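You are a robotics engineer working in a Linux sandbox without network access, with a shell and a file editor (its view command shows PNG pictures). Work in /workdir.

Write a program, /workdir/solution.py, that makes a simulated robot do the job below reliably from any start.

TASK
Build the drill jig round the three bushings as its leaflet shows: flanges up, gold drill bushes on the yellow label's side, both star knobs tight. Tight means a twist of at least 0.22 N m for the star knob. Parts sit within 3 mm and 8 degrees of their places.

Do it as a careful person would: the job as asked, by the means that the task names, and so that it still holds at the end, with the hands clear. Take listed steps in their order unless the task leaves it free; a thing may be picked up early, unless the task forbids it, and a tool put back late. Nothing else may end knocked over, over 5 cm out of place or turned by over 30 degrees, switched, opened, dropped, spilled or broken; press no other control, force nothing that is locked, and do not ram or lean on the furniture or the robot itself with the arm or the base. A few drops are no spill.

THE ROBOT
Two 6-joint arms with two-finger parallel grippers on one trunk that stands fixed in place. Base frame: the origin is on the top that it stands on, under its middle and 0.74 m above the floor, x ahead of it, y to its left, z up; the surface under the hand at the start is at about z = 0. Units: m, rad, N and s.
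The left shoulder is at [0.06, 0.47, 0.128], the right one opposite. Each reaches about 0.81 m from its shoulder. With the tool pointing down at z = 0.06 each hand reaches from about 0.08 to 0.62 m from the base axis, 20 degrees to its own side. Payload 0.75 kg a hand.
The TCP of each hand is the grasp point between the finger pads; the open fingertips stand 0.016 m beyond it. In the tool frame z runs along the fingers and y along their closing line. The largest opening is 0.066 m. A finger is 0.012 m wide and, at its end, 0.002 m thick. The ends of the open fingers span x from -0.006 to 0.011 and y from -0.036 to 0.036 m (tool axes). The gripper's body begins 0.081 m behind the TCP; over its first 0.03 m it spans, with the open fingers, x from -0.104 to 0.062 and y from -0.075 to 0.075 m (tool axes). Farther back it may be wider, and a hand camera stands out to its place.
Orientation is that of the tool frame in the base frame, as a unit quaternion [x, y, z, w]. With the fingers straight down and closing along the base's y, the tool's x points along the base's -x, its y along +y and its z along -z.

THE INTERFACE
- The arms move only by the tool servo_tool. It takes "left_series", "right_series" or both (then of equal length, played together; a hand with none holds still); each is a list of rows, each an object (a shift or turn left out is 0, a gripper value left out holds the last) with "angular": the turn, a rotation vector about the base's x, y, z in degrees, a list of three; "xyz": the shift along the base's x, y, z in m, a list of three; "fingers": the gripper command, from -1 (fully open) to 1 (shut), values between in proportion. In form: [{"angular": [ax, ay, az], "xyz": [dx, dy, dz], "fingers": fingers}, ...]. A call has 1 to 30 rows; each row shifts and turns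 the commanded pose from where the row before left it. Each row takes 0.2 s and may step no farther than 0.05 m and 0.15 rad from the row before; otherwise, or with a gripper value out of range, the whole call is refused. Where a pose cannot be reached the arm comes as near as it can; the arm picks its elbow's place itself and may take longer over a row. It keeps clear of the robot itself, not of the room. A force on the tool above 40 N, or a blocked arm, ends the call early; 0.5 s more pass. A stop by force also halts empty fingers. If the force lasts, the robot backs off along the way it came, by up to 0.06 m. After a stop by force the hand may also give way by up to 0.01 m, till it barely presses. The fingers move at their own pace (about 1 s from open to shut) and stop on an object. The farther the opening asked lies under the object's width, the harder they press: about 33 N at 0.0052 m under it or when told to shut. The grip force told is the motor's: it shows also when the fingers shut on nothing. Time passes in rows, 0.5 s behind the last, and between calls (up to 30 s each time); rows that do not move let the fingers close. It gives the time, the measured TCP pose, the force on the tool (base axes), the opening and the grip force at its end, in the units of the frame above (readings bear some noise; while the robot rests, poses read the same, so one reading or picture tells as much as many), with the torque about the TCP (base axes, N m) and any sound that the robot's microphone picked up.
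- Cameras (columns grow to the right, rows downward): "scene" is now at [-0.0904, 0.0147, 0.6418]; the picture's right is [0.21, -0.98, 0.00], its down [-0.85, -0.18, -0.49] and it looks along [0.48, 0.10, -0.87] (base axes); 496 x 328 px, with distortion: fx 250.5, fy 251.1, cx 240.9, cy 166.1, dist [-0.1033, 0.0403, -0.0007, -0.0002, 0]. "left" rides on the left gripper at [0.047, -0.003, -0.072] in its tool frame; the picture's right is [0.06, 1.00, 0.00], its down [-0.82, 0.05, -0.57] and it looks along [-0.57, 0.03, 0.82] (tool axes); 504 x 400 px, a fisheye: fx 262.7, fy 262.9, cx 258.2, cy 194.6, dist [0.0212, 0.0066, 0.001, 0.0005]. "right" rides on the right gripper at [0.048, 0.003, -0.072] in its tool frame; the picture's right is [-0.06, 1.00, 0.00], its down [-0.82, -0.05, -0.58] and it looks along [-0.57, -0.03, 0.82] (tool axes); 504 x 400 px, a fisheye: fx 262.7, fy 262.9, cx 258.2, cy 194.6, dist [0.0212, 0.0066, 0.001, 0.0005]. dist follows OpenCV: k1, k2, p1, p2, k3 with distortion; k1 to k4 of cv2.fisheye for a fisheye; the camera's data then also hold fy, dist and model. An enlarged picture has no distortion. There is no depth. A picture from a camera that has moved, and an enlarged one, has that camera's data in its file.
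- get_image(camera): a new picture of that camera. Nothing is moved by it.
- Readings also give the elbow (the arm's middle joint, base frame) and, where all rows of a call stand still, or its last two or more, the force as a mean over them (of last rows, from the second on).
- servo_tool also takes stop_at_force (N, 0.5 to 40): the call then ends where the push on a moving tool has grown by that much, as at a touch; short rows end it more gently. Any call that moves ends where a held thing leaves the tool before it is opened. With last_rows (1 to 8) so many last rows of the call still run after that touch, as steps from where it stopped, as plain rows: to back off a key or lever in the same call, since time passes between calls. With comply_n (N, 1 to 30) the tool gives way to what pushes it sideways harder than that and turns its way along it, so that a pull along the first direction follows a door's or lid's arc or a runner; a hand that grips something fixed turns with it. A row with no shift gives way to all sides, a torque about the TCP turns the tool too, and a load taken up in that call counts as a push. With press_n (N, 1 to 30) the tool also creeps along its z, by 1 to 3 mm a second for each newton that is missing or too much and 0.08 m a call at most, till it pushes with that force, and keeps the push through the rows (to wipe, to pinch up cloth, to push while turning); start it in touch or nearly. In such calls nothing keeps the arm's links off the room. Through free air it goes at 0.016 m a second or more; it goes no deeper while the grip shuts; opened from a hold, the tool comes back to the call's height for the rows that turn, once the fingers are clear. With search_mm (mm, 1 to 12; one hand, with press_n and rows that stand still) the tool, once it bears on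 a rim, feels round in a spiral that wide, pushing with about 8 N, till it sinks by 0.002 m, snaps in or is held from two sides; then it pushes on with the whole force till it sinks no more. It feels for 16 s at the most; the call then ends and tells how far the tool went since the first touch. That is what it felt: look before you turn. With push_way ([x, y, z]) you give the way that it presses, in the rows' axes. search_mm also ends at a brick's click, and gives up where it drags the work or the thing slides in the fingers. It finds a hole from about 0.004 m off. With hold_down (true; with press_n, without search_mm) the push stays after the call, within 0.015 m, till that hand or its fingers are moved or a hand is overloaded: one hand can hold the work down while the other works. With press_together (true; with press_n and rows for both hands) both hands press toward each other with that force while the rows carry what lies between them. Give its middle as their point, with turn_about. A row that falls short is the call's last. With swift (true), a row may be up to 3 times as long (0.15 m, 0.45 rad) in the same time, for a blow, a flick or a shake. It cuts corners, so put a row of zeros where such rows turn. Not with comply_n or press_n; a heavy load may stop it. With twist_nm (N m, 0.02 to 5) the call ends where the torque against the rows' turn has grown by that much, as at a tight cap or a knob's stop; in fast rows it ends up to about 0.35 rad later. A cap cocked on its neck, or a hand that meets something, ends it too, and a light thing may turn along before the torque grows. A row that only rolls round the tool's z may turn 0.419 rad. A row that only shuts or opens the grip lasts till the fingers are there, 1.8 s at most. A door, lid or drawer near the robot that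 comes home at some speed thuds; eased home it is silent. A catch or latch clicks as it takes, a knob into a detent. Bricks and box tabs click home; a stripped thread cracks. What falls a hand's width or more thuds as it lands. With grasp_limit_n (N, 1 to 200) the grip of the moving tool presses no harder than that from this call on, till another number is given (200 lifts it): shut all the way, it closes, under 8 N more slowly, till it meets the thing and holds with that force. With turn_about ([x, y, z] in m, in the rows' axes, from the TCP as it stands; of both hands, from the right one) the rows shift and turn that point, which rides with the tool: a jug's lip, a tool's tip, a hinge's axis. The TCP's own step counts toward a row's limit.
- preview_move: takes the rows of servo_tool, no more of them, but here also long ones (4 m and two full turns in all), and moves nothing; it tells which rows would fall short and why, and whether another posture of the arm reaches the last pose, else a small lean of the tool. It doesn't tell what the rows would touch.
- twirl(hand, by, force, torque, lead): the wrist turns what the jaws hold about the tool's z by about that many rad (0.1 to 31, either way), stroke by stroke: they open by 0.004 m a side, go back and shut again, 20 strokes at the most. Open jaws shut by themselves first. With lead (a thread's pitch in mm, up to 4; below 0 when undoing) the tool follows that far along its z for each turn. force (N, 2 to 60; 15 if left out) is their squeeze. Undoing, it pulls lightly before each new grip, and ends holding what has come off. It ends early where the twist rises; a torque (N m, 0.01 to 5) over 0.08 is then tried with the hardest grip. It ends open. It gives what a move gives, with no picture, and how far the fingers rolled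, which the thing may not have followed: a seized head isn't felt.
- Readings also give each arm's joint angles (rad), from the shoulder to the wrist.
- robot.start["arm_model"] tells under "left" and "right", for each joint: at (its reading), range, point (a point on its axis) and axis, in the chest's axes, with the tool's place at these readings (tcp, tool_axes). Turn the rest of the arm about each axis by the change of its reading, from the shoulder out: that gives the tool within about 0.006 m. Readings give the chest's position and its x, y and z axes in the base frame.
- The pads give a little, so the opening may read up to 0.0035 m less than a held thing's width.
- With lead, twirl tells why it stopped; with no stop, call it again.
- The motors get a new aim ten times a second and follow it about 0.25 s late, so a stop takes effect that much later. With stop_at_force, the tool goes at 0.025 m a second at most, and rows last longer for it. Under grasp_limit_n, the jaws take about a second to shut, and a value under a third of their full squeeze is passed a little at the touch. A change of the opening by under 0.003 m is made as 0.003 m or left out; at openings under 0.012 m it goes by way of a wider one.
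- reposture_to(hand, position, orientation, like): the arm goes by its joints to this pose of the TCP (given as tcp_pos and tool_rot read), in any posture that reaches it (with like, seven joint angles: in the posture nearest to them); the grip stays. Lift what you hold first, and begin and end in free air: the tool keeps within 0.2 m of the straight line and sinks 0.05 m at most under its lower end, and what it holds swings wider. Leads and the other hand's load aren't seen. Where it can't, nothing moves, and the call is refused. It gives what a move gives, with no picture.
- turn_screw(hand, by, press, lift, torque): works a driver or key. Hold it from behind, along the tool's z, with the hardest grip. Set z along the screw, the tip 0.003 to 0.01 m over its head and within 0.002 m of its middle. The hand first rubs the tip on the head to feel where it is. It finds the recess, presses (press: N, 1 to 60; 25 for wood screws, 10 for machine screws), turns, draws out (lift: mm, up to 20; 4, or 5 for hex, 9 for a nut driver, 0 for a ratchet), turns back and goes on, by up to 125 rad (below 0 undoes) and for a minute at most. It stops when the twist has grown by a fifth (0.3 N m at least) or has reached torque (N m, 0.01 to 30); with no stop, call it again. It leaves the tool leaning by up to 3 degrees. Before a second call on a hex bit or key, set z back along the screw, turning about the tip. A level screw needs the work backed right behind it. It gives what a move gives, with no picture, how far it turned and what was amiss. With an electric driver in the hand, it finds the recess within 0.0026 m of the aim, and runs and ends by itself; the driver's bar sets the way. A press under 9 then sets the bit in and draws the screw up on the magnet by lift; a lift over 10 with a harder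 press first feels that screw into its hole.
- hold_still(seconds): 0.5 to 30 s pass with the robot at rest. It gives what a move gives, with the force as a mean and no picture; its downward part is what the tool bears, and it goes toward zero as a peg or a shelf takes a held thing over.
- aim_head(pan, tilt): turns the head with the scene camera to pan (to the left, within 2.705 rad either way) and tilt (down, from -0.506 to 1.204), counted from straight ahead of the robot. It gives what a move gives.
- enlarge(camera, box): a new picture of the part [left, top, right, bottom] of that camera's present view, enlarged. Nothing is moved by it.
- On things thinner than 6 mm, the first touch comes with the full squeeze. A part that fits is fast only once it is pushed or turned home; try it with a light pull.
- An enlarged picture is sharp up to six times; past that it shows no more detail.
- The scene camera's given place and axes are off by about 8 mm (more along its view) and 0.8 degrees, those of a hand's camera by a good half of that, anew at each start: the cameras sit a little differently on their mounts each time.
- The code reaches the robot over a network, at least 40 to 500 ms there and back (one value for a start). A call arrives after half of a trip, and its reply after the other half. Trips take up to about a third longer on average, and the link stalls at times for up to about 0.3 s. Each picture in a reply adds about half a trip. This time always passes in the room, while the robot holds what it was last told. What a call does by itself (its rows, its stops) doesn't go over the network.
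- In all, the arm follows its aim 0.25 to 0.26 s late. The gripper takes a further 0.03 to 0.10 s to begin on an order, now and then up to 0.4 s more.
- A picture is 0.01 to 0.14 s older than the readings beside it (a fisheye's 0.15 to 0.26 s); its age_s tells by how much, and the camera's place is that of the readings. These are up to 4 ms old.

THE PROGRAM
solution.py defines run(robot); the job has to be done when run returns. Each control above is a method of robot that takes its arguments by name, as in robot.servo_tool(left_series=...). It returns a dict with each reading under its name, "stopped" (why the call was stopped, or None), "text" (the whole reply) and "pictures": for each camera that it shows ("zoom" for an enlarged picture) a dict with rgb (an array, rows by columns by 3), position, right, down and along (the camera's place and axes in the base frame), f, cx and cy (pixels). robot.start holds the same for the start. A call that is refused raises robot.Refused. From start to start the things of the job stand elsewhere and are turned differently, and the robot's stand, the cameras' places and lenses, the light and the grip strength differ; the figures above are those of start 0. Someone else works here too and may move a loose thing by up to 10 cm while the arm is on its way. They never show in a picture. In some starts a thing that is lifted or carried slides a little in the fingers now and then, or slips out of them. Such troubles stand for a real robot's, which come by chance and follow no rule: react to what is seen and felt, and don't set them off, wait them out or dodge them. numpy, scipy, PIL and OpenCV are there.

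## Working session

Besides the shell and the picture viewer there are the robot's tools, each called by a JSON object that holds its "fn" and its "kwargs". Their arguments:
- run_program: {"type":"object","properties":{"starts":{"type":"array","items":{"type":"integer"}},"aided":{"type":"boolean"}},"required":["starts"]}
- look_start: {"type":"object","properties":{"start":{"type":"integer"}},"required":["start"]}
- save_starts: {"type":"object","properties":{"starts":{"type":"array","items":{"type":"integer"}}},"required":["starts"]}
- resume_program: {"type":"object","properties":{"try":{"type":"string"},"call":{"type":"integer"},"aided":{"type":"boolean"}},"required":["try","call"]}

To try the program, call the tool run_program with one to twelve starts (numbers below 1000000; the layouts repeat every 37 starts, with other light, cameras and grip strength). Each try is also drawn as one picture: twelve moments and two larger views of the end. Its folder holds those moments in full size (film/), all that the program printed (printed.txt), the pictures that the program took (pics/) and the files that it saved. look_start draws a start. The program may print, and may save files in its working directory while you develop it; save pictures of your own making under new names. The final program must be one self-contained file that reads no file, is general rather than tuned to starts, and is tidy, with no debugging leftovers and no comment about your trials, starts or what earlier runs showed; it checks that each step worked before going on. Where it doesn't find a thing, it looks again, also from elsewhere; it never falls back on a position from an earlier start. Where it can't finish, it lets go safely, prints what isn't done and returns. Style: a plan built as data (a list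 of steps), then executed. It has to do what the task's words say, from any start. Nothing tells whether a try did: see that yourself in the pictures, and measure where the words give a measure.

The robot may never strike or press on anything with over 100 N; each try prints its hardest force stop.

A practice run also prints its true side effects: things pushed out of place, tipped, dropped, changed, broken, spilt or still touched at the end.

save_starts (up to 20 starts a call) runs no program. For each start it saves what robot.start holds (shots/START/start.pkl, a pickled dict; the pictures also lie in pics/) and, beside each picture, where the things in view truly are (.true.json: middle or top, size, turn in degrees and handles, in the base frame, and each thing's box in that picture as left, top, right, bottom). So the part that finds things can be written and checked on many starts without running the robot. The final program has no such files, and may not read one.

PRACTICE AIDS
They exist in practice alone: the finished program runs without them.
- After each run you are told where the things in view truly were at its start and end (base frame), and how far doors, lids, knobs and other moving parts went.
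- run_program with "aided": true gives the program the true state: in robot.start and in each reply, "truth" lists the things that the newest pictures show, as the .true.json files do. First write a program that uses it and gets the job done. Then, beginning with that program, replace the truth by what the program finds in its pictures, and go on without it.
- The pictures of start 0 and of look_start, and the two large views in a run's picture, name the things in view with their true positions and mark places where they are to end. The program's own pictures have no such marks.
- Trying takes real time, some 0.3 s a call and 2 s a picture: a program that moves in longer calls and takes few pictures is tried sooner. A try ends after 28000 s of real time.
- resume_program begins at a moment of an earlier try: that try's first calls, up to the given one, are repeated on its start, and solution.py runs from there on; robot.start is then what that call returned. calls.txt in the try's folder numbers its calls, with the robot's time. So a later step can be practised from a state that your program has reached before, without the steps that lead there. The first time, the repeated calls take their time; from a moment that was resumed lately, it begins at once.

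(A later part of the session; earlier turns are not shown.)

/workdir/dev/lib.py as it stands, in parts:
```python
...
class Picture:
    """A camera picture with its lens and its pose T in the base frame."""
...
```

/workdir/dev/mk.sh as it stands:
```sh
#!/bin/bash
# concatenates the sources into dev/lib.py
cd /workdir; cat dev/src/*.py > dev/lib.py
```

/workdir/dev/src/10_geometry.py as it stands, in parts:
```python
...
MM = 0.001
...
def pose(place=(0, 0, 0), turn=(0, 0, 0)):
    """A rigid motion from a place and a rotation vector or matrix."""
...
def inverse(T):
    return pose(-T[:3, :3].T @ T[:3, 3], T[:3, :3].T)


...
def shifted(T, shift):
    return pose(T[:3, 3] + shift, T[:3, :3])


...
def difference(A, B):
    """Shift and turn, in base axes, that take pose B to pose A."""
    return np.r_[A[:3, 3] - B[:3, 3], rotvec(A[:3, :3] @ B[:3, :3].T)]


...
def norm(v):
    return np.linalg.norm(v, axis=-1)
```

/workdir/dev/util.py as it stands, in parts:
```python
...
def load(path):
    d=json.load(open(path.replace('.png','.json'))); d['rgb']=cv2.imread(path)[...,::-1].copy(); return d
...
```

{"fn": "run_program", "kwargs": {"starts": [0,6,9,11], "aided": true}}

```text
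start 0: the program ran to its end; ended at 58 s after 50 calls; force stops 0; side effects: none; picture: runs/007_start0/film.png
truly, at the start (base frame, m): jig base middle [0.335, 0.08, 0.045], turned -90.0 degrees; locating spigot middle [0.482, -0.067, 0.022], turned -71.0 degrees; undrilled bushing middle [0.101, 0.212, 0.013], turned -152.0 degrees; gold drill bush middle [0.401, -0.213, 0.011], turned -147.0 degrees; black drill bush middle [0.405, 0.095, 0.011], turned 27.0 degrees; locating spigot middle [0.129, -0.224, 0.022], turned 64.0 degrees; undrilled bushing middle [0.451, 0.329, 0.013], turned 155.0 degrees; gold drill bush middle [0.231, 0.071, 0.023], turned -71.0 degrees; black drill bush middle [0.261, -0.289, 0.011], turned -100.0 degrees; locating spigot middle [0.334, -0.093, 0.022], turned -45.0 degrees; undrilled bushing middle [0.342, 0.343, 0.013], turned -154.0 degrees; gold drill bush middle [0.412, 0.039, 0.011], turned 133.0 degrees; black drill bush middle [0.256, -0.003, 0.023], turned 153.0 degrees; bush plate middle [0.237, 0.077, 0.006], turned -93.0 degrees; spacer pillar middle [0.489, 0.256, 0.018], turned 70.0 degrees; slotted washer middle [0.432, 0.012, 0.005], turned 34.0 degrees
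truly, at the end (base frame, m): jig base middle [0.335, 0.08, 0.045], turned -90.0 degrees; locating spigot middle [0.482, -0.067, 0.022], turned -71.0 degrees; undrilled bushing middle [0.101, 0.212, 0.013], turned -152.0 degrees; gold drill bush middle [0.401, -0.213, 0.011], turned -147.0 degrees; black drill bush middle [0.405, 0.095, 0.011], turned 27.0 degrees; locating spigot middle [0.129, -0.224, 0.022], turned 64.0 degrees; undrilled bushing middle [0.451, 0.329, 0.013], turned 155.0 degrees; gold drill bush middle [0.231, 0.071, 0.023], turned -71.0 degrees; black drill bush middle [0.261, -0.289, 0.011], turned -100.0 degrees; locating spigot middle [0.334, -0.093, 0.022], turned -45.0 degrees; undrilled bushing middle [0.342, 0.343, 0.013], turned -154.0 degrees; gold drill bush middle [0.412, 0.039, 0.011], turned 133.0 degrees; black drill bush middle [0.256, -0.003, 0.023], turned 153.0 degrees; bush plate middle [0.237, 0.077, 0.006], turned -93.0 degrees; spacer pillar middle [0.489, 0.256, 0.018], turned 70.0 degrees; slotted washer middle [0.432, 0.012, 0.005], turned 34.0 degrees
left 0.3 0.45 [1 1 1 1 1 1] [ 21.2   7.4  24.4 -17.2 -19.2  25.7] [0.1, 0.3, 1.0]
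right 0.3 0.45 [1 1 1 1 1 1] [-37671.1     13.5     21.5 -50282.1 -18869.8 -75367.4] [1.4, -0.6, 2.5]
left 0.3 0.45 [-1 -1 -1 -1 -1 -1] [ 18.  -14.3   9.2 -19.4 -26.6  18.7] [0.6, -0.6, -1.7]
right 0.3 0.45 [-1 -1 -1 -1 -1 -1] [-37675.4    -15.4      5.1 -50287.9 -18877.5 -75372.9] [-0.1, 1.1, -2.6]
left 0.3 0.45 [ 1  1 -1  1 -1 -1] [ 17.8   6.8   9.1 -13.1 -27.1  15.8] [-3.6, 0.7, -2.1]
right 0.3 0.45 [ 1  1 -1  1 -1 -1] [-37665.5     14.       2.5 -50285.4 -18873.9 -75371.4] [-4.4, -0.8, -2.5]
left 0.3 0.45 [-1 -1  1 -1  1  1] [ 13.5 -13.   22.1 -19.5 -16.8  22.4] [4.1, -1.7, 1.6]
right 0.3 0.45 [-1 -1  1 -1  1  1] [-37679.7    -16.2     20.5 -50284.7 -18867.6 -75369.4] [5.7, 0.2, 0.1]
left 0.3 0.2 [1 1 1 1 1 1] [ 5.2 19.   5.2 -2.3 -1.7 11. ] [1.0, -0.4, 0.9]
right 0.3 0.2 [1 1 1 1 1 1] [ 12.7  27.   -2.6 -10.4   4.3  16. ] [1.1, 0.2, 1.3]
left 0.3 0.2 [-1 -1 -1 -1 -1 -1] [  3.9 -12.   -5.2  -9.1  -9.2   1.1] [-0.7, 1.2, -2.7]
right 0.3 0.2 [-1 -1 -1 -1 -1 -1] [  4.7  -8.7 -18.4 -11.6  -2.5   8.8] [-0.1, 1.4, -1.7]
left 0.3 0.2 [ 1  1 -1  1 -1 -1] [  9.2  22.1 -12.   -6.   -7.8   3.6] [-3.5, 3.7, -2.4]
right 0.3 0.2 [ 1  1 -1  1 -1 -1] [  9.5  30.  -23.3  -7.6  -3.2   2.3] [-2.7, -5.0, -1.4]
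left 0.3 0.2 [-1 -1  1 -1  1  1] [ 4.  -4.5 -1.7 -9.7  1.  11.5] [3.0, -5.1, 0.5]
right 0.3 0.2 [-1 -1  1 -1  1  1] [  5.1  -7.5  -1.8 -13.8   2.2  19.5] [4.2, 5.8, 0.4]
left 0.3 0.03 [1 1 1 1 1 1] [ 3.1 16.8 -8.8  3.5  7.2  6.6] [-1.3, 2.1, -0.4]
right 0.3 0.03 [1 1 1 1 1 1] [ 5.8 27.3 -5.2 -0.8  3.3  6.9] [0.4, 1.0, 2.1]
left 0.3 0.03 [-1 -1 -1 -1 -1 -1] [  0.5 -29.8  -6.9  -7.4  -6.6   0.9] [0.4, -1.2, -2.3]
right 0.3 0.03 [-1 -1 -1 -1 -1 -1] [  2.9  -9.9 -22.2  -7.7  -2.1   0.6] [-0.3, 0.1, -2.2]
left 0.3 0.03 [ 1  1 -1  1 -1 -1] [  3.   11.6 -14.2   1.6   3.8  -1.6] [-4.1, 8.1, -3.7]
right 0.3 0.03 [ 1  1 -1  1 -1 -1] [  5.7  21.5 -13.3  -4.1 -12.6   3.1] [-3.6, -5.3, -2.4]
left 0.3 0.03 [-1 -1  1 -1  1  1] [  1.8 -24.4  -5.5  -9.    5.4   5.9] [3.1, -8.6, 1.6]
right 0.3 0.03 [-1 -1  1 -1  1  1] [ 1.5 -8.9 -5.4 -9.6  4.1  9.5] [4.2, 5.1, 1.1]
62.187238454818726

start 6: the program ran to its end; ended at 77 s after 50 calls; force stops 0; side effects: none; picture: runs/007_start6/film.png
truly, at the start (base frame, m): jig base middle [0.335, 0.08, 0.045], turned -90.0 degrees; locating spigot middle [0.155, -0.12, 0.022], turned 7.0 degrees; undrilled bushing middle [0.485, 0.143, 0.013], turned 162.0 degrees; gold drill bush middle [0.254, -0.312, 0.011], turned 10.0 degrees; black drill bush middle [0.107, 0.147, 0.007], turned -70.0 degrees; locating spigot middle [0.416, 0.059, 0.022], turned 6.0 degrees; undrilled bushing middle [0.452, 0.302, 0.013], turned 34.0 degrees; gold drill bush middle [0.335, -0.086, 0.011], turned -79.0 degrees; black drill bush middle [0.211, -0.124, 0.011], turned 36.0 degrees; locating spigot middle [0.479, -0.132, 0.022], turned 177.0 degrees; undrilled bushing middle [0.236, 0.341, 0.013], turned 11.0 degrees; gold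 drill bush middle [0.181, -0.027, 0.007], turned 0.0 degrees; black drill bush middle [0.393, -0.215, 0.011], turned 81.0 degrees; bush plate middle [0.197, 0.127, 0.006], turned -90.0 degrees; spacer pillar middle [0.49, -0.022, 0.018], turned -105.0 degrees; slotted washer middle [0.12, 0.249, 0.005], turned -6.0 degrees
truly, at the end (base frame, m): jig base middle [0.335, 0.08, 0.045], turned -90.0 degrees; locating spigot middle [0.155, -0.12, 0.022], turned 7.0 degrees; undrilled bushing middle [0.485, 0.143, 0.013], turned 162.0 degrees; gold drill bush middle [0.254, -0.312, 0.011], turned 10.0 degrees; black drill bush middle [0.107, 0.147, 0.007], turned -70.0 degrees; locating spigot middle [0.416, 0.059, 0.022], turned 6.0 degrees; undrilled bushing middle [0.452, 0.302, 0.013], turned 34.0 degrees; gold drill bush middle [0.335, -0.086, 0.011], turned -79.0 degrees; black drill bush middle [0.211, -0.124, 0.011], turned 36.0 degrees; locating spigot middle [0.479, -0.132, 0.022], turned 177.0 degrees; undrilled bushing middle [0.236, 0.341, 0.013], turned 11.0 degrees; gold drill bush middle [0.181, -0.027, 0.007], turned 0.0 degrees; black drill bush middle [0.393, -0.215, 0.011], turned 81.0 degrees; bush plate middle [0.197, 0.127, 0.006], turned -90.0 degrees; spacer pillar middle [0.49, -0.022, 0.018], turned -105.0 degrees; slotted washer middle [0.12, 0.249, 0.005], turned -6.0 degrees
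left 0.3 0.45 [1 1 1 1 1 1] [ 20.4  15.1  15.1 -15.7 -11.5  18.7] [-0.2, 0.3, 2.6]
right 0.3 0.45 [1 1 1 1 1 1] [ 37719.2   1847.7   2581.8 -40862.3   1423.8  84844.2] [-3.9, -1.2, -3.0]
left 0.3 0.45 [-1 -1 -1 -1 -1 -1] [ 16.4 -10.6   2.1 -17.5 -23.1  17.1] [0.7, -0.2, -1.8]
right 0.3 0.45 [-1 -1 -1 -1 -1 -1] [ 37713.3   1821.1   2597.4 -40859.1   1421.   84844.4] [4.7, 2.0, 1.8]
left 0.3 0.45 [ 1  1 -1  1 -1 -1] [ 19.5  11.1   0.1 -11.1 -22.1  17.4] [-2.9, 0.4, -1.3]
right 0.3 0.45 [ 1  1 -1  1 -1 -1] [ 37727.4   1824.8   2600.4 -40861.6   1419.9  84846.4] [4.5, 0.1, 1.7]
left 0.3 0.45 [-1 -1  1 -1  1  1] [ 16.9 -12.6  11.8 -15.3  -8.6  23.6] [4.8, 0.0, 1.0]
right 0.3 0.45 [-1 -1  1 -1  1  1] [ 37714.2   1826.8   2582.4 -40858.4   1422.4  84849.3] [-0.3, 1.7, -3.6]
left 0.3 0.2 [1 1 1 1 1 1] [ 8.5 20.  -1.5 -6.5  2.1 10.9] [0.6, 0.4, 1.8]
right 0.3 0.2 [1 1 1 1 1 1] [ 3.7 29.7  5.4 -3.1 -4.1  7.7] [0.6, 0.9, 2.1]
left 0.3 0.2 [-1 -1 -1 -1 -1 -1] [  1.2 -14.3 -17.3  -6.7  -4.5   3.8] [0.4, -0.6, -2.6]
right 0.3 0.2 [-1 -1 -1 -1 -1 -1] [  0.7  -9.7  -7.9 -14.3 -15.    4.9] [0.4, 0.4, -1.9]
left 0.3 0.2 [ 1  1 -1  1 -1 -1] [  3.6  23.5 -19.5  -1.6  -2.7  -2.9] [-4.1, 4.7, -1.2]
right 0.3 0.2 [ 1  1 -1  1 -1 -1] [  6.4  26.1  -5.6  -7.3 -19.7   4.9] [-3.7, -4.7, -1.0]
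left 0.3 0.2 [-1 -1  1 -1  1  1] [  4.  -10.1  -3.6 -10.4   1.3  13.6] [3.7, -5.0, 0.2]
right 0.3 0.2 [-1 -1  1 -1  1  1] [  4.4  -6.    6.6 -14.1  -4.9  14.8] [3.7, 4.7, -0.1]
left 0.3 0.03 [1 1 1 1 1 1] [  1.   27.6 -31.6   0.7  19.6   2.2] [-0.6, 1.4, 0.5]
right 0.3 0.03 [1 1 1 1 1 1] [ 3.8 26.2  9.5  0.7 -8.8  2.9] [0.2, -0.5, 2.2]
left 0.3 0.03 [-1 -1 -1 -1 -1 -1] [ -5.5 -22.3 -29.9   2.5   9.   -1.9] [0.7, -3.9, -1.6]
right 0.3 0.03 [-1 -1 -1 -1 -1 -1] [ -2.7 -12.7  -8.7  -4.9 -12.6  -1.3] [0.1, 0.8, -3.0]
left 0.3 0.03 [ 1  1 -1  1 -1 -1] [ -1.9  20.8 -29.9   6.5   3.9  -5.9] [-3.9, 7.4, -3.1]
right 0.3 0.03 [ 1  1 -1  1 -1 -1] [  3.3  22.5  -6.6  -4.2 -17.5  -3.3] [-3.1, -4.7, -1.3]
left 0.3 0.03 [-1 -1  1 -1  1  1] [ -5.7 -17.9 -22.3  -0.3  17.4   1.5] [5.0, -8.4, 1.8]
right 0.3 0.03 [-1 -1  1 -1  1  1] [ -4.1 -12.4   6.3  -5.4  -5.3  -0.4] [3.8, 6.2, 1.6]
78.36579370498657

start 9: the program ran to its end; ended at 53 s after 50 calls; force stops 0; side effects: none; picture: runs/007_start9/film.png
truly, at the start (base frame, m): jig base middle [0.407, -0.148, 0.045], turned -97.0 degrees; locating spigot middle [0.164, -0.178, 0.022], turned 15.0 degrees; undrilled bushing middle [0.383, 0.212, 0.013], turned 112.0 degrees; gold drill bush middle [0.49, -0.463, 0.011], turned 133.0 degrees; black drill bush middle [0.279, -0.141, 0.011], turned 89.0 degrees; locating spigot middle [0.498, -0.335, 0.022], turned -41.0 degrees; undrilled bushing middle [0.212, 0.105, 0.013], turned 36.0 degrees; gold drill bush middle [0.139, -0.354, 0.011], turned 56.0 degrees; black drill bush middle [0.364, -0.489, 0.011], turned 84.0 degrees; locating spigot middle [0.453, -0.391, 0.022], turned -29.0 degrees; undrilled bushing middle [0.197, 0.319, 0.013], turned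 13.0 degrees; gold drill bush middle [0.375, -0.537, 0.011], turned -35.0 degrees; black drill bush middle [0.166, -0.235, 0.007], turned 80.0 degrees; bush plate middle [0.225, -0.12, 0.006], turned -90.0 degrees; spacer pillar middle [0.289, -0.032, 0.018], turned -7.0 degrees; slotted washer middle [0.145, 0.02, 0.005], turned -164.0 degrees
truly, at the end (base frame, m): jig base middle [0.407, -0.148, 0.045], turned -97.0 degrees; locating spigot middle [0.164, -0.178, 0.022], turned 15.0 degrees; undrilled bushing middle [0.383, 0.212, 0.013], turned 112.0 degrees; gold drill bush middle [0.49, -0.463, 0.011], turned 133.0 degrees; black drill bush middle [0.279, -0.141, 0.011], turned 89.0 degrees; locating spigot middle [0.498, -0.335, 0.022], turned -41.0 degrees; undrilled bushing middle [0.212, 0.105, 0.013], turned 36.0 degrees; gold drill bush middle [0.139, -0.354, 0.011], turned 56.0 degrees; black drill bush middle [0.364, -0.489, 0.011], turned 84.0 degrees; locating spigot middle [0.453, -0.391, 0.022], turned -29.0 degrees; undrilled bushing middle [0.197, 0.319, 0.013], turned 13.0 degrees; gold drill bush middle [0.375, -0.537, 0.011], turned -35.0 degrees; black drill bush middle [0.166, -0.235, 0.007], turned 80.0 degrees; bush plate middle [0.225, -0.12, 0.006], turned -90.0 degrees; spacer pillar middle [0.289, -0.032, 0.018], turned -7.0 degrees; slotted washer middle [0.145, 0.02, 0.005], turned -164.0 degrees
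left 0.3 0.45 [1 1 1 1 1 1] [ 4.7 19.   8.8  0.3 -3.7  3.7] [0.6, -0.9, 1.3]
right 0.3 0.45 [1 1 1 1 1 1] [ 4.7 16.7  4.9  2.1  4.7  3.6] [0.6, -1.4, 1.7]
left 0.3 0.45 [-1 -1 -1 -1 -1 -1] [-2.3 -7.4 -9.  -2.3 -9.8 -1. ] [0.4, -0.1, -3.2]
right 0.3 0.45 [-1 -1 -1 -1 -1 -1] [  3.  -18.1  -6.1  -3.8  -8.2   0.4] [1.2, 1.2, -2.4]
left 0.3 0.45 [ 1  1 -1  1 -1 -1] [  7.9  18.6 -10.2  -4.   -8.7   3.3] [-4.4, 0.7, -2.5]
right 0.3 0.45 [ 1  1 -1  1 -1 -1] [ 8.2  9.7 -5.1  0.3 -8.6  1.3] [-3.6, 0.2, -2.3]
left 0.3 0.45 [-1 -1  1 -1  1  1] [ 1.2 -8.   7.5 -4.   0.3  2.6] [4.8, -0.9, 1.1]
right 0.3 0.45 [-1 -1  1 -1  1  1] [  1.5 -12.1   5.8  -6.    5.9   9.4] [5.5, 0.7, 0.7]
left 0.3 0.2 [1 1 1 1 1 1] [-3.3 17.3 -2.2  9.8  5.7 -2.1] [0.2, -0.8, 0.5]
right 0.3 0.2 [1 1 1 1 1 1] [ 2.1 14.1 -2.4  9.9  6.3  1. ] [1.7, -0.7, 1.8]
left 0.3 0.2 [-1 -1 -1 -1 -1 -1] [ -7.1 -14.9 -18.4   4.8  -7.4 -13.1] [0.2, -0.2, -3.0]
right 0.3 0.2 [-1 -1 -1 -1 -1 -1] [ -3.3 -21.3 -16.3   3.8  -4.7  -5.1] [0.3, 0.7, -2.2]
left 0.3 0.2 [ 1  1 -1  1 -1 -1] [ -4.9  14.9 -16.3  14.  -10.2 -14.8] [-3.5, 5.3, -1.4]
right 0.3 0.2 [ 1  1 -1  1 -1 -1] [ -3.   13.  -15.   13.8  -6.8 -12.9] [-2.6, -3.5, -0.9]
left 0.3 0.2 [-1 -1  1 -1  1  1] [ -8.1 -13.8  -2.5   8.3   4.2  -6.7] [4.9, -5.6, 0.8]
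right 0.3 0.2 [-1 -1  1 -1  1  1] [ -5.1 -16.7  -6.3   7.1   9.5   0.5] [3.3, 4.3, 0.2]
left 0.3 0.03 [1 1 1 1 1 1] [-5.5 11.1 -9.4 15.4  4.7 -4.2] [-1.5, 2.7, 0.2]
right 0.3 0.03 [1 1 1 1 1 1] [-1.5 15.5 -3.3 13.8  5.1 -1.3] [0.3, 0.1, 2.1]
left 0.3 0.03 [-1 -1 -1 -1 -1 -1] [ -9.3 -35.7 -14.5   7.2  -9.5  -3. ] [0.0, 1.5, -2.2]
right 0.3 0.03 [-1 -1 -1 -1 -1 -1] [ -8.6 -25.7 -10.2   9.1  -9.2 -10.3] [0.7, 1.5, -1.3]
left 0.3 0.03 [ 1  1 -1  1 -1 -1] [ -3.1  11.5 -23.6  13.8  -2.7  -4.1] [-4.3, 6.9, -2.1]
right 0.3 0.03 [ 1  1 -1  1 -1 -1] [  1.3  13.7 -17.   10.1  -6.5 -12.4] [-3.0, -4.9, -2.1]
left 0.3 0.03 [-1 -1  1 -1  1  1] [ -9.  -31.3  -8.7   8.5   8.8  -0.7] [4.5, -9.0, 1.9]
right 0.3 0.03 [-1 -1  1 -1  1  1] [-11.1 -21.1  -3.4  10.3   3.5  -2.7] [3.9, 6.5, 1.2]
56.189414978027344

start 11: the program ran to its end; ended at 62 s after 50 calls; force stops 0; side effects: none; picture: runs/007_start11/film.png
truly, at the start (base frame, m): jig base middle [0.366, -0.055, 0.045], turned 74.0 degrees; locating spigot middle [0.101, -0.326, 0.022], turned -3.0 degrees; undrilled bushing middle [0.371, 0.191, 0.013], turned -157.0 degrees; gold drill bush middle [0.212, -0.22, 0.011], turned 65.0 degrees; black drill bush middle [0.137, -0.034, 0.011], turned 33.0 degrees; locating spigot middle [0.556, -0.331, 0.022], turned -132.0 degrees; undrilled bushing middle [0.166, 0.283, 0.013], turned 34.0 degrees; gold drill bush middle [0.187, -0.186, 0.011], turned -30.0 degrees; black drill bush middle [0.243, 0.027, 0.011], turned 37.0 degrees; locating spigot middle [0.061, -0.252, 0.022], turned 178.0 degrees; undrilled bushing middle [0.269, 0.294, 0.013], turned 113.0 degrees; gold drill bush middle [0.194, -0.112, 0.019], turned 16.0 degrees; black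 drill bush middle [0.219, -0.432, 0.011], turned 9.0 degrees; bush plate middle [0.204, -0.01, 0.006], turned -94.0 degrees; spacer pillar middle [0.283, 0.202, 0.018], turned 167.0 degrees; slotted washer middle [0.155, 0.35, 0.005], turned -16.0 degrees
truly, at the end (base frame, m): jig base middle [0.366, -0.055, 0.045], turned 74.0 degrees; locating spigot middle [0.101, -0.326, 0.022], turned -3.0 degrees; undrilled bushing middle [0.371, 0.191, 0.013], turned -157.0 degrees; gold drill bush middle [0.212, -0.22, 0.011], turned 65.0 degrees; black drill bush middle [0.137, -0.034, 0.011], turned 33.0 degrees; locating spigot middle [0.556, -0.331, 0.022], turned -132.0 degrees; undrilled bushing middle [0.166, 0.283, 0.013], turned 34.0 degrees; gold drill bush middle [0.187, -0.186, 0.011], turned -30.0 degrees; black drill bush middle [0.243, 0.027, 0.011], turned 37.0 degrees; locating spigot middle [0.061, -0.252, 0.022], turned 178.0 degrees; undrilled bushing middle [0.269, 0.294, 0.013], turned 113.0 degrees; gold drill bush middle [0.194, -0.112, 0.019], turned 16.0 degrees; black drill bush middle [0.219, -0.432, 0.011], turned 9.0 degrees; bush plate middle [0.204, -0.01, 0.006], turned -94.0 degrees; spacer pillar middle [0.283, 0.202, 0.018], turned 167.0 degrees; slotted washer middle [0.155, 0.35, 0.005], turned -16.0 degrees
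left 0.3 0.45 [1 1 1 1 1 1] [ 5.1 14.6 12.3  0.3 -2.7  2.2] [0.5, -0.1, 1.8]
right 0.3 0.45 [1 1 1 1 1 1] [16.6 12.6  6.3 -7.2 -5.4 18.2] [0.3, -1.1, 1.9]
left 0.3 0.45 [-1 -1 -1 -1 -1 -1] [  0.7 -11.3  -4.5  -4.3 -10.6  -3.8] [0.6, -0.5, -2.8]
right 0.3 0.45 [-1 -1 -1 -1 -1 -1] [ 10.8 -16.3  -7.7 -11.2 -13.    9. ] [0.9, 1.6, -2.6]
left 0.3 0.45 [ 1  1 -1  1 -1 -1] [  7.2  10.3  -1.2   0.1 -11.1  -1.7] [-4.2, -0.3, -2.0]
right 0.3 0.45 [ 1  1 -1  1 -1 -1] [ 14.4  11.6 -11.4  -3.2 -10.5   1.6] [-4.2, -0.8, -2.5]
left 0.3 0.45 [-1 -1  1 -1  1  1] [  5.7 -11.4   8.2  -7.9   0.6  11.8] [4.5, -0.5, 1.6]
right 0.3 0.45 [-1 -1  1 -1  1  1] [  8.4  -8.6   0.9 -13.7   2.6  17.1] [4.1, 0.6, 2.0]
left 0.3 0.2 [1 1 1 1 1 1] [-3.3 12.2  4.3 16.  -0.9 -5.6] [0.9, 0.6, 1.7]
right 0.3 0.2 [1 1 1 1 1 1] [  3.7  16.7 -10.3   1.3  10.8   0.5] [0.2, -0.3, 3.0]
left 0.3 0.2 [-1 -1 -1 -1 -1 -1] [ -2.6 -19.  -12.4   3.3  -5.1  -4.3] [0.0, -0.4, -3.0]
right 0.3 0.2 [-1 -1 -1 -1 -1 -1] [ -0.3 -16.2 -24.2  -6.9   4.4  -3.5] [-1.0, -0.2, -2.3]
left 0.3 0.2 [ 1  1 -1  1 -1 -1] [ -0.3  16.  -14.6  10.5  -4.8  -9.4] [-3.6, 3.4, -0.6]
right 0.3 0.2 [ 1  1 -1  1 -1 -1] [  7.1  18.4 -23.2  -2.3  -1.1   2.8] [-2.6, -4.4, -0.7]
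left 0.3 0.2 [-1 -1  1 -1  1  1] [ -6.6 -15.1  -0.5   7.    2.   -2.9] [2.4, -3.6, -0.1]
right 0.3 0.2 [-1 -1  1 -1  1  1] [  0.2 -20.4  -2.8  -6.7   2.7   9. ] [4.2, 4.7, 0.3]
left 0.3 0.03 [1 1 1 1 1 1] [-1.4 11.3 -6.4 14.5  5.9  1.8] [1.5, -0.5, 1.4]
right 0.3 0.03 [1 1 1 1 1 1] [  5.5  16.1 -10.    2.4   8.1   4.4] [0.6, -0.1, 2.4]
left 0.3 0.03 [-1 -1 -1 -1 -1 -1] [ -7.4 -34.4  -9.9   8.7  -4.1  -9.2] [0.2, 1.3, -3.5]
right 0.3 0.03 [-1 -1 -1 -1 -1 -1] [ -3.4 -22.  -19.9  -0.6  -4.8 -10.2] [-1.2, 0.4, -2.1]
left 0.3 0.03 [ 1  1 -1  1 -1 -1] [-0.7  2.8 -6.6 14.2 -8.2 -3.4] [-4.9, 7.9, -4.1]
right 0.3 0.03 [ 1  1 -1  1 -1 -1] [  0.9  15.9 -23.7   5.9  -3.4  -8.3] [-3.2, -4.1, -1.6]
left 0.3 0.03 [-1 -1  1 -1  1  1] [ -6.6 -35.7   0.1   9.4   0.1   3.9] [2.7, -5.6, -0.4]
right 0.3 0.03 [-1 -1  1 -1  1  1] [ -3.4 -20.7  -6.6  -3.8   3.2  -2. ] [2.9, 5.5, 1.3]
64.11279439926147
```

```bash
cd /workdir; ls runs; python3 - <<'E'
import pickle,glob,numpy as np
np.set_printoptions(precision=1,suppress=True,linewidth=200)
for d in sorted(glob.glob('runs/*/fric.pkl')):
    o=pickle.load(open(d,'rb')); print(d, open(d.replace('fric.pkl','printed.txt')).read().split()[-1])
    for h in('left','right'):
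        L=[x for x in o if x[0]==h]
        for i in range(0,12,4):
            e=np.array([(x[1]-x[3])*1000 for x in L[i:i+4]]); s=np.array([x[2] for x in L[i:i+4]])
            print(h[0],'d',(e*s).mean(0),'bias',e.mean(0),'res',np.abs(e-e.mean(0)-s*(e*s).mean(0)).max(0))
E
```

```text
002_start1
003_start1
004_start1
005_start1
006_start1
007_start0
007_start11
007_start6
007_start9
runs/007_start0/fric.pkl 62.187238454818726
l d [ 1.9 10.4  7.   2.1  4.4  3.4] bias [ 17.6  -3.3  16.2 -17.3 -22.4  20.7] res [2.2 0.7 1.1 2.  1.2 1.7]
l d [ 1.6 14.4  5.2  2.6  4.1  4.5] bias [ 5.6  6.2 -3.4 -6.8 -4.4  6.8] res [2.  3.8 3.5 1.9 1.3 1.3]
l d [ 0.9 20.7  1.7  5.4  3.9  3.3] bias [ 2.1 -6.5 -8.8 -2.8  2.5  3. ] res [0.6 2.7 3.6 0.9 5.2 1.3]
r d [ 4.6 14.8  8.6  1.3  3.5  1.9] bias [-37672.9     -1.      12.4 -50285.  -18872.2 -75370.3] res [2.8 0.4 1.3 1.7 1.8 1. ]
r d [ 3.1 18.3  9.3  1.9  3.   6.1] bias [  8.   10.2 -11.5 -10.9   0.2  11.6] res [1.6 1.5 2.5 1.4 1.1 3.2]
r d [ 1.8 16.9  6.2  3.1  5.5  3.2] bias [  4.    7.5 -11.5  -5.5  -1.8   5. ] res [0.7 2.9 4.5 1.7 5.3 1.3]
runs/007_start11/fric.pkl 64.11279439926147
l d [ 1.5 11.9  6.5  3.2  4.9  4.9] bias [ 4.7  0.5  3.7 -2.9 -6.   2.1] res [2.5 2.1 2.  1.8 1.7 4.8]
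l d [ 1.4 15.6  7.7  4.   2.8  1.3] bias [-3.2 -1.5 -5.8  9.2 -2.2 -5.6] res [2.  2.  2.4 2.8 1.5 2.5]
l d [ 3.  21.1  2.5  2.6  4.6  4.6] bias [ -4.  -14.   -5.7  11.7  -1.6  -1.7] res [0.4 4.3 3.2 0.4 2.9 2.9]
r d [ 3.  12.3  6.6  3.6  5.2  6.2] bias [12.6 -0.2 -3.  -8.8 -6.6 11.5] res [1.2 3.8 2.7 2.  4.  3.7]
r d [ 2.7 17.9  8.6  3.1  2.6  2.6] bias [  2.7  -0.4 -15.1  -3.7   4.2   2.2] res [1.7 2.1 3.8 1.8 4.  4.3]
r d [ 3.3 18.7  6.7  3.2  4.9  5.2] bias [ -0.1  -2.7 -15.1   1.    0.8  -4. ] res [2.3 0.6 1.9 1.7 2.4 3.2]
runs/007_start6/fric.pkl 78.36579370498657
l d [ 1.6 12.3  6.2  1.5  6.3  2. ] bias [ 18.3   0.8   7.3 -14.9 -16.3  19.2] res [0.5 2.  1.7 2.3 1.5 2.5]
l d [ 1.7 17.   7.9  2.3  2.7  5.9] bias [  4.3   4.8 -10.5  -6.3  -0.9   6.4] res [2.5 2.1 1.1 2.5 0.9 3.4]
l d [ 2.6 22.2  1.5  1.2  6.   2.9] bias [ -3.    2.  -28.4   2.3  12.5  -1. ] res [1.5 3.4 4.7 2.9 2.6 2. ]
r d [ 4.8  6.1 -8.4 -1.6  1.3  0.7] bias [ 37718.5   1830.1   2590.5 -40860.3   1421.8  84846.1] res [ 4.1 11.4  1.5  0.4  0.7  2.5]
r d [ 1.2 17.9  6.4  4.5  6.4  3.2] bias [  3.8  10.   -0.4  -9.7 -10.9   8.1] res [1.9 1.9 1.1 2.1 2.4 3.6]
r d [ 3.5 18.5  7.8  1.7  4.   1.8] bias [  0.1   5.9   0.1  -3.5 -11.   -0.6] res [0.7 1.8 1.6 2.4 2.4 1.6]
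runs/007_start9/fric.pkl 56.189414978027344
l d [ 3.4 13.2  8.9  0.7  3.8  1. ] bias [ 2.9  5.5 -0.7 -2.5 -5.5  2.2] res [1.7 0.3 0.6 2.2 2.  2.2]
l d [ 1.7 15.2  7.5  2.7  6.9  4.8] bias [-5.8  0.9 -9.9  9.2 -1.9 -9.2] res [0.8 1.2 1.  2.1 1.4 2.3]
l d [ 2.4 22.4  5.   3.4  6.4  0.6] bias [ -6.7 -11.1 -14.   11.2   0.3  -3. ] res [1.2 2.2 4.5 0.8 3.4 1.8]
r d [ 2.1 14.1  5.5  3.1  6.8  2.8] bias [ 4.4 -1.  -0.1 -1.8 -1.6  3.7] res [1.8 3.5 0.5 1.1 0.6 2.9]
r d [ 1.9 16.3  5.6  3.2  6.8  4.9] bias [ -2.3  -2.7 -10.    8.7   1.1  -4.1] res [2.5 2.3 2.  2.  1.6 3.9]
r d [ 4.9 19.   5.1  1.1  6.1  4.7] bias [-5.  -4.4 -8.4 10.8 -1.8 -6.7] res [1.4 2.3 3.4 1.9 1.4 1.1]
```

```bash
cd /workdir; cat > dev/src/40_arm.py <<'E'


# ---------------------------------------------------------------- the arms

class Trouble(Exception):
    """A step did not work; the state is safe, and the step may be tried afresh."""


def about_y(angle):
    c, s = np.cos(angle), np.sin(angle)
    return np.array([[c, 0, s], [0, 1, 0], [-s, 0, c]])


def about_z(angle):
    c, s = np.cos(angle), np.sin(angle)
    return np.array([[c, -s, 0], [s, c, 0], [0, 0, 1]])


def pointing(yaw, lean=0.0):
    """Tool axes: fingers down, camera looking towards yaw; lean swings the fingertips that way."""
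    return about_z(yaw) @ about_y(np.pi - lean)


class Arm:
    """One arm: its kinematics, its calibration, and motion that allows for the joints' friction."""
    JOINTS = [0, 1, 3, 4, 5, 6]
    # Calibrated errors: joint offsets, sag of three joints, shift and turn of the camera on its mount.
    ERROR_SPREAD = np.r_[[0.02, 0.02, 0.02, 0.04, 0.04, 0.04], [0.01] * 3, [0.004] * 3, [0.007] * 3]

    def __init__(self, robot, side):
        self.robot, self.side = robot, side
        start = robot.start
        model = start["arm_model"][side]
        points, at = np.array(model["point"]), np.array(model["at"])[self.JOINTS]
        self.limits = np.array(model["range"])[self.JOINTS]
        self.sign = np.sign(model["axis"][0][2])
        self.shoulder = points[1] + np.round(start["chest position"], 3)
        self.upper = (about_z(self.sign * at[0]) @ about_y(at[1])).T @ (points[3] - points[1])
        self.fore, self.hand = norm(points[5] - points[3]), norm(model["tcp"] - points[5])
        self.mount = inverse(self.chain(at)) @ Picture(start["pictures"][side]).told
        self.errors = np.zeros(len(self.ERROR_SPREAD))
        self.take(start)
        self.aim = self.q.copy()
        self.way = np.zeros(6)

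    def links(self, q):
        """The elbow's place and the tool's pose for joint angles q."""
        R = about_z(self.sign * q[0]) @ about_y(q[1])
        elbow = self.shoulder + R @ self.upper
        R = R @ about_y(q[2])
        wrist = elbow + self.fore * R[:, 2]
        R = R @ about_z(self.sign * q[3]) @ about_y(q[4]) @ about_z(self.sign * q[5])
        return elbow, pose(wrist + self.hand * R[:, 2], R)

    def chain(self, q):
        return self.links(q)[1]

    def unchain(self, T):
        """The joint angles (elbow up, wrist bent down) that give the pose T, or None."""
        x, y, z = T[:3, 3] - self.hand * T[:3, 2] - self.shoulder
        span, upper = norm([x, y, z]), norm(self.upper)
        if not abs(upper - self.fore) < span < upper + self.fore:
            return None
        slope = np.arctan2(np.hypot(x, y), z)
        first = slope - np.arccos((span ** 2 + upper ** 2 - self.fore ** 2) / (2 * span * upper))
        second = slope + np.arccos((span ** 2 + self.fore ** 2 - upper ** 2) / (2 * span * self.fore))
        bearing, lift = np.arctan2(y, x), first - np.arctan2(self.upper[0], self.upper[2])
        W = (about_z(bearing) @ about_y(second)).T @ T[:3, :3]
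        return np.array([self.sign * bearing, lift, second - lift, self.sign * np.arctan2(W[1, 2], W[0, 2]),
                         np.arccos(np.clip(W[2, 2], -1, 1)), self.sign * np.arctan2(W[2, 1], -W[2, 0])])

    def bends(self, q, errors):
        """How far the true joint angles lie from the read ones."""
        levers = np.sin([q[1] + 0.2, q[1] + q[2], q[1] + q[2] + q[4]])
        loads = np.array([[0.7, 0.4, 0.1], [0, 0.8, 0.2], [0, 0, 1]]) @ levers * errors[6:9]
        return errors[:6] + [0, loads[0], loads[1], 0, loads[2], 0]

    def tool(self, q=None, errors=None):
        """The tool's true pose."""
        q, errors = self.q if q is None else q, self.errors if errors is None else errors
        return self.chain(q + self.bends(q, errors))

    def eye(self, errors=None):
        """The camera's true pose in the tool's frame."""
        errors = self.errors if errors is None else errors
        return shifted(self.mount, errors[9:12]) @ pose(turn=errors[12:])

    def solve(self, T):
        """The joint readings at which the tool truly has the pose T, or None."""
        true = self.unchain(T)
        return None if true is None else true - self.bends(true - self.bends(true, self.errors), self.errors)

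    def take(self, reply):
        """Takes in a reply's readings; the tool's and elbow's places refine the rounded angles."""
        self.reply = reply
        told = np.array(reply[self.side + "_joint angles"])[self.JOINTS]
        T = pose(reply[self.side + "_tcp_pos"], Rotation.from_quat(reply[self.side + "_tool_rot"]).as_matrix())

        def misfit(q):
            elbow, tool = self.links(q)
            return np.r_[difference(tool, T) / ([1e-4] * 3 + [8e-4] * 3),
                         (elbow - reply[self.side + "_elbow"]) / 3e-4, (q - told) / 8e-4]

        self.q = told - np.linalg.lstsq(slopes(misfit, told), misfit(told), rcond=None)[0]
        self.width = reply[self.side + "_width"]

    def friction(self, q):
        """How far each joint trails its aim when it moves."""
        reach = norm((self.chain(q)[:3, 3] - self.shoulder)[:2])
        return np.array([0.0022, 0.003 + 0.031 * reach, 0.006, 0.0022, 0.004, 0.003])

    def rows(self, path):
        """Rows for servo_tool that lead each joint along the path, ahead of it by its friction."""
        rows, previous = [], self.q
        for q in path:
            step = q - previous
            moving = np.abs(step) > 1e-4
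            self.way = np.where(moving, np.sign(step), self.way)
            aim = np.where(moving, q + self.way * self.friction(q), self.aim + step)
            change = difference(self.chain(aim), self.chain(self.aim))
            pieces = int(max(norm(change[:3]) / 0.049, norm(change[3:]) / 0.148)) + 1
            rows += [{"xyz": list(change[:3] / pieces), "angular": list(np.degrees(change[3:]) / pieces)}] * pieces
            self.aim, previous = aim, q
        return rows

    def send(self, rows, free=True, **options):
        """Plays rows. After a move in free air, the aim is known to lie within the friction."""
        for first in range(0, len(rows), 30):
            self.take(self.robot.servo_tool(**{self.side + "_series": rows[first:first + 30]}, **options))
            if self.reply["stopped"]:
                self.aim, self.way = self.q.copy(), np.zeros(6)
                return self.reply["stopped"]
        if free:
            self.aim = self.q + np.clip(self.aim - self.q, -self.friction(self.q), self.friction(self.q))
        return None

    def straight(self, T, step=0.04, start=None):
        """Joint angles along the straight way to T, easing to a stop."""
        start = self.tool() if start is None else start
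        change = difference(T, start)
        count = int(max(norm(change[:3]) / step, norm(change[3:]) / 0.12)) + 1
        parts = np.linspace(0, 1, count + 1)[1:]
        if norm(change[:3]) / count > 0.008 or norm(change[3:]) / count > 0.04:
            parts = np.r_[parts[:-1], 1 - 0.35 / count, 1 - 0.08 / count, 1]
        path = [self.solve(pose(start[:3, 3] + s * change[:3], pose(turn=s * change[3:])[:3, :3] @ start[:3, :3]))
                for s in parts]
        if any(q is None for q in path):
            raise Trouble("a pose lies out of reach")
        return path

    def settle(self, T, tip=(0, 0, 0), within=(0.4, 0.4, 0.8), tries=6):
        """Trims the joints till the tool's point tip lies within so many mm of its place for the pose T."""
        scale = np.r_[np.array(within) * MM, [0.012] * 3]
        goal = T @ pose(tip)

        def misfit(q):
            return difference(self.tool(q) @ pose(tip), goal) / scale

        for _ in range(tries):
            error = misfit(self.q)
            if norm(error[:2]) < 1 and np.abs(error[2:]).max() < 1:
                return True
            A = slopes(misfit, self.q)
            options = []
            for used in itertools.product((False, True), repeat=6):
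                used, step = np.array(used), np.zeros(6)
                B = A[:, used]
                step[used] = -np.linalg.solve(B.T @ B + 100 * np.eye(used.sum()), B.T @ error)
                doubt = used * (0.0005 + 0.15 * self.friction(self.q) * (step * self.way <= 0)) * norm(A.T)
                options.append((norm(error + A @ step) ** 2 + doubt @ doubt, step))
            step = min(options, key=lambda option: option[0])[1]
            if not step.any() or self.send(self.rows([self.q + step])):
                break
        return False
E
cat >> dev/src/10_geometry.py <<'E'


def slopes(function, x, step=1e-6):
    """The Jacobian of a function at x."""
    at = function(x)
    return np.stack([(function(x + step * e) - at) / step for e in np.eye(len(x))], 1)
E
dev/mk.sh; cat dev/lib.py - > solution.py <<'E'
def run(robot):
    import time
    np.set_printoptions(precision=2, suppress=True, linewidth=200)
    out=open('log.txt','w'); rng=np.random.default_rng(1)
    A={h:Arm(robot,h) for h in('left','right')}
    for h,a in A.items():
        print(h,a.upper,a.fore,a.hand,a.shoulder,file=out)
        a.send(a.rows(a.straight(pose((0.33,-a.sign*0.47,0.26),pointing(0)))))
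    for h,a in A.items():
        send=a.send
        def logged(rows,**k):
            r=send(rows,**k); print('    ',len(rows),difference(a.tool(),G[0])*1000,(a.q-a.solve(G[0]))*1000,r or '',file=out); return r
        a.send=logged; G=[None]
        for i in range(8):
            r=rng.uniform(0.25,0.52); b=a.sign*rng.uniform(0,1.0)
            T=pose(a.shoulder*[1,1,0]+[r*np.cos(b),r*np.sin(b),0.18],pointing(b+rng.uniform(-1,1),rng.uniform(0,0.2)))
            for tag,T2 in(('far',T),('down',shifted(T,(0,0,-0.04))),('small',shifted(T,(0.002,-0.001,-0.04))),('down',shifted(T,(0.002,-0.001,-0.055)))):
                G[0]=T2; print(h,tag,round(r,2),file=out)
                if tag!='small': a.send(a.rows(a.straight(T2,0.04 if tag=='far' else 0.008)))
                if tag!='far': print('  ',a.settle(T2),file=out)
        a.send=send
        a.send(a.rows(a.straight(pose((0.33,-a.sign*0.47,0.26),pointing(0)))))
    out.close()
E
```

```text
(no output)
```

{"fn": "run_program", "kwargs": {"starts": [9]}}

```text
start 9: the program ran to its end; ended at 277 s after 291 calls; force stops 0; side effects: none; picture: runs/008_start9/film.png
truly, at the start (base frame, m): jig base middle [0.407, -0.148, 0.045], turned -97.0 degrees; locating spigot middle [0.164, -0.178, 0.022], turned 15.0 degrees; undrilled bushing middle [0.383, 0.212, 0.013], turned 112.0 degrees; gold drill bush middle [0.49, -0.463, 0.011], turned 133.0 degrees; black drill bush middle [0.279, -0.141, 0.011], turned 89.0 degrees; locating spigot middle [0.498, -0.335, 0.022], turned -41.0 degrees; undrilled bushing middle [0.212, 0.105, 0.013], turned 36.0 degrees; gold drill bush middle [0.139, -0.354, 0.011], turned 56.0 degrees; black drill bush middle [0.364, -0.489, 0.011], turned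 84.0 degrees; locating spigot middle [0.453, -0.391, 0.022], turned -29.0 degrees; undrilled bushing middle [0.197, 0.319, 0.013], turned 13.0 degrees; gold drill bush middle [0.375, -0.537, 0.011], turned -35.0 degrees; black drill bush middle [0.166, -0.235, 0.007], turned 80.0 degrees; bush plate middle [0.225, -0.12, 0.006], turned -90.0 degrees; spacer pillar middle [0.289, -0.032, 0.018], turned -7.0 degrees; slotted washer middle [0.145, 0.02, 0.005], turned -164.0 degrees
truly, at the end (base frame, m): jig base middle [0.407, -0.148, 0.045], turned -97.0 degrees; locating spigot middle [0.164, -0.178, 0.022], turned 15.0 degrees; undrilled bushing middle [0.383, 0.212, 0.013], turned 112.0 degrees; gold drill bush middle [0.49, -0.463, 0.011], turned 133.0 degrees; black drill bush middle [0.279, -0.141, 0.011], turned 89.0 degrees; locating spigot middle [0.498, -0.335, 0.022], turned -41.0 degrees; undrilled bushing middle [0.212, 0.105, 0.013], turned 36.0 degrees; gold drill bush middle [0.139, -0.354, 0.011], turned 56.0 degrees; black drill bush middle [0.364, -0.489, 0.011], turned 84.0 degrees; locating spigot middle [0.453, -0.391, 0.022], turned -29.0 degrees; undrilled bushing middle [0.197, 0.319, 0.013], turned 13.0 degrees; gold drill bush middle [0.375, -0.537, 0.011], turned -35.0 degrees; black drill bush middle [0.166, -0.235, 0.007], turned 80.0 degrees; bush plate middle [0.225, -0.12, 0.006], turned -90.0 degrees; spacer pillar middle [0.289, -0.032, 0.018], turned -7.0 degrees; slotted washer middle [0.145, 0.02, 0.005], turned -164.0 degrees
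```

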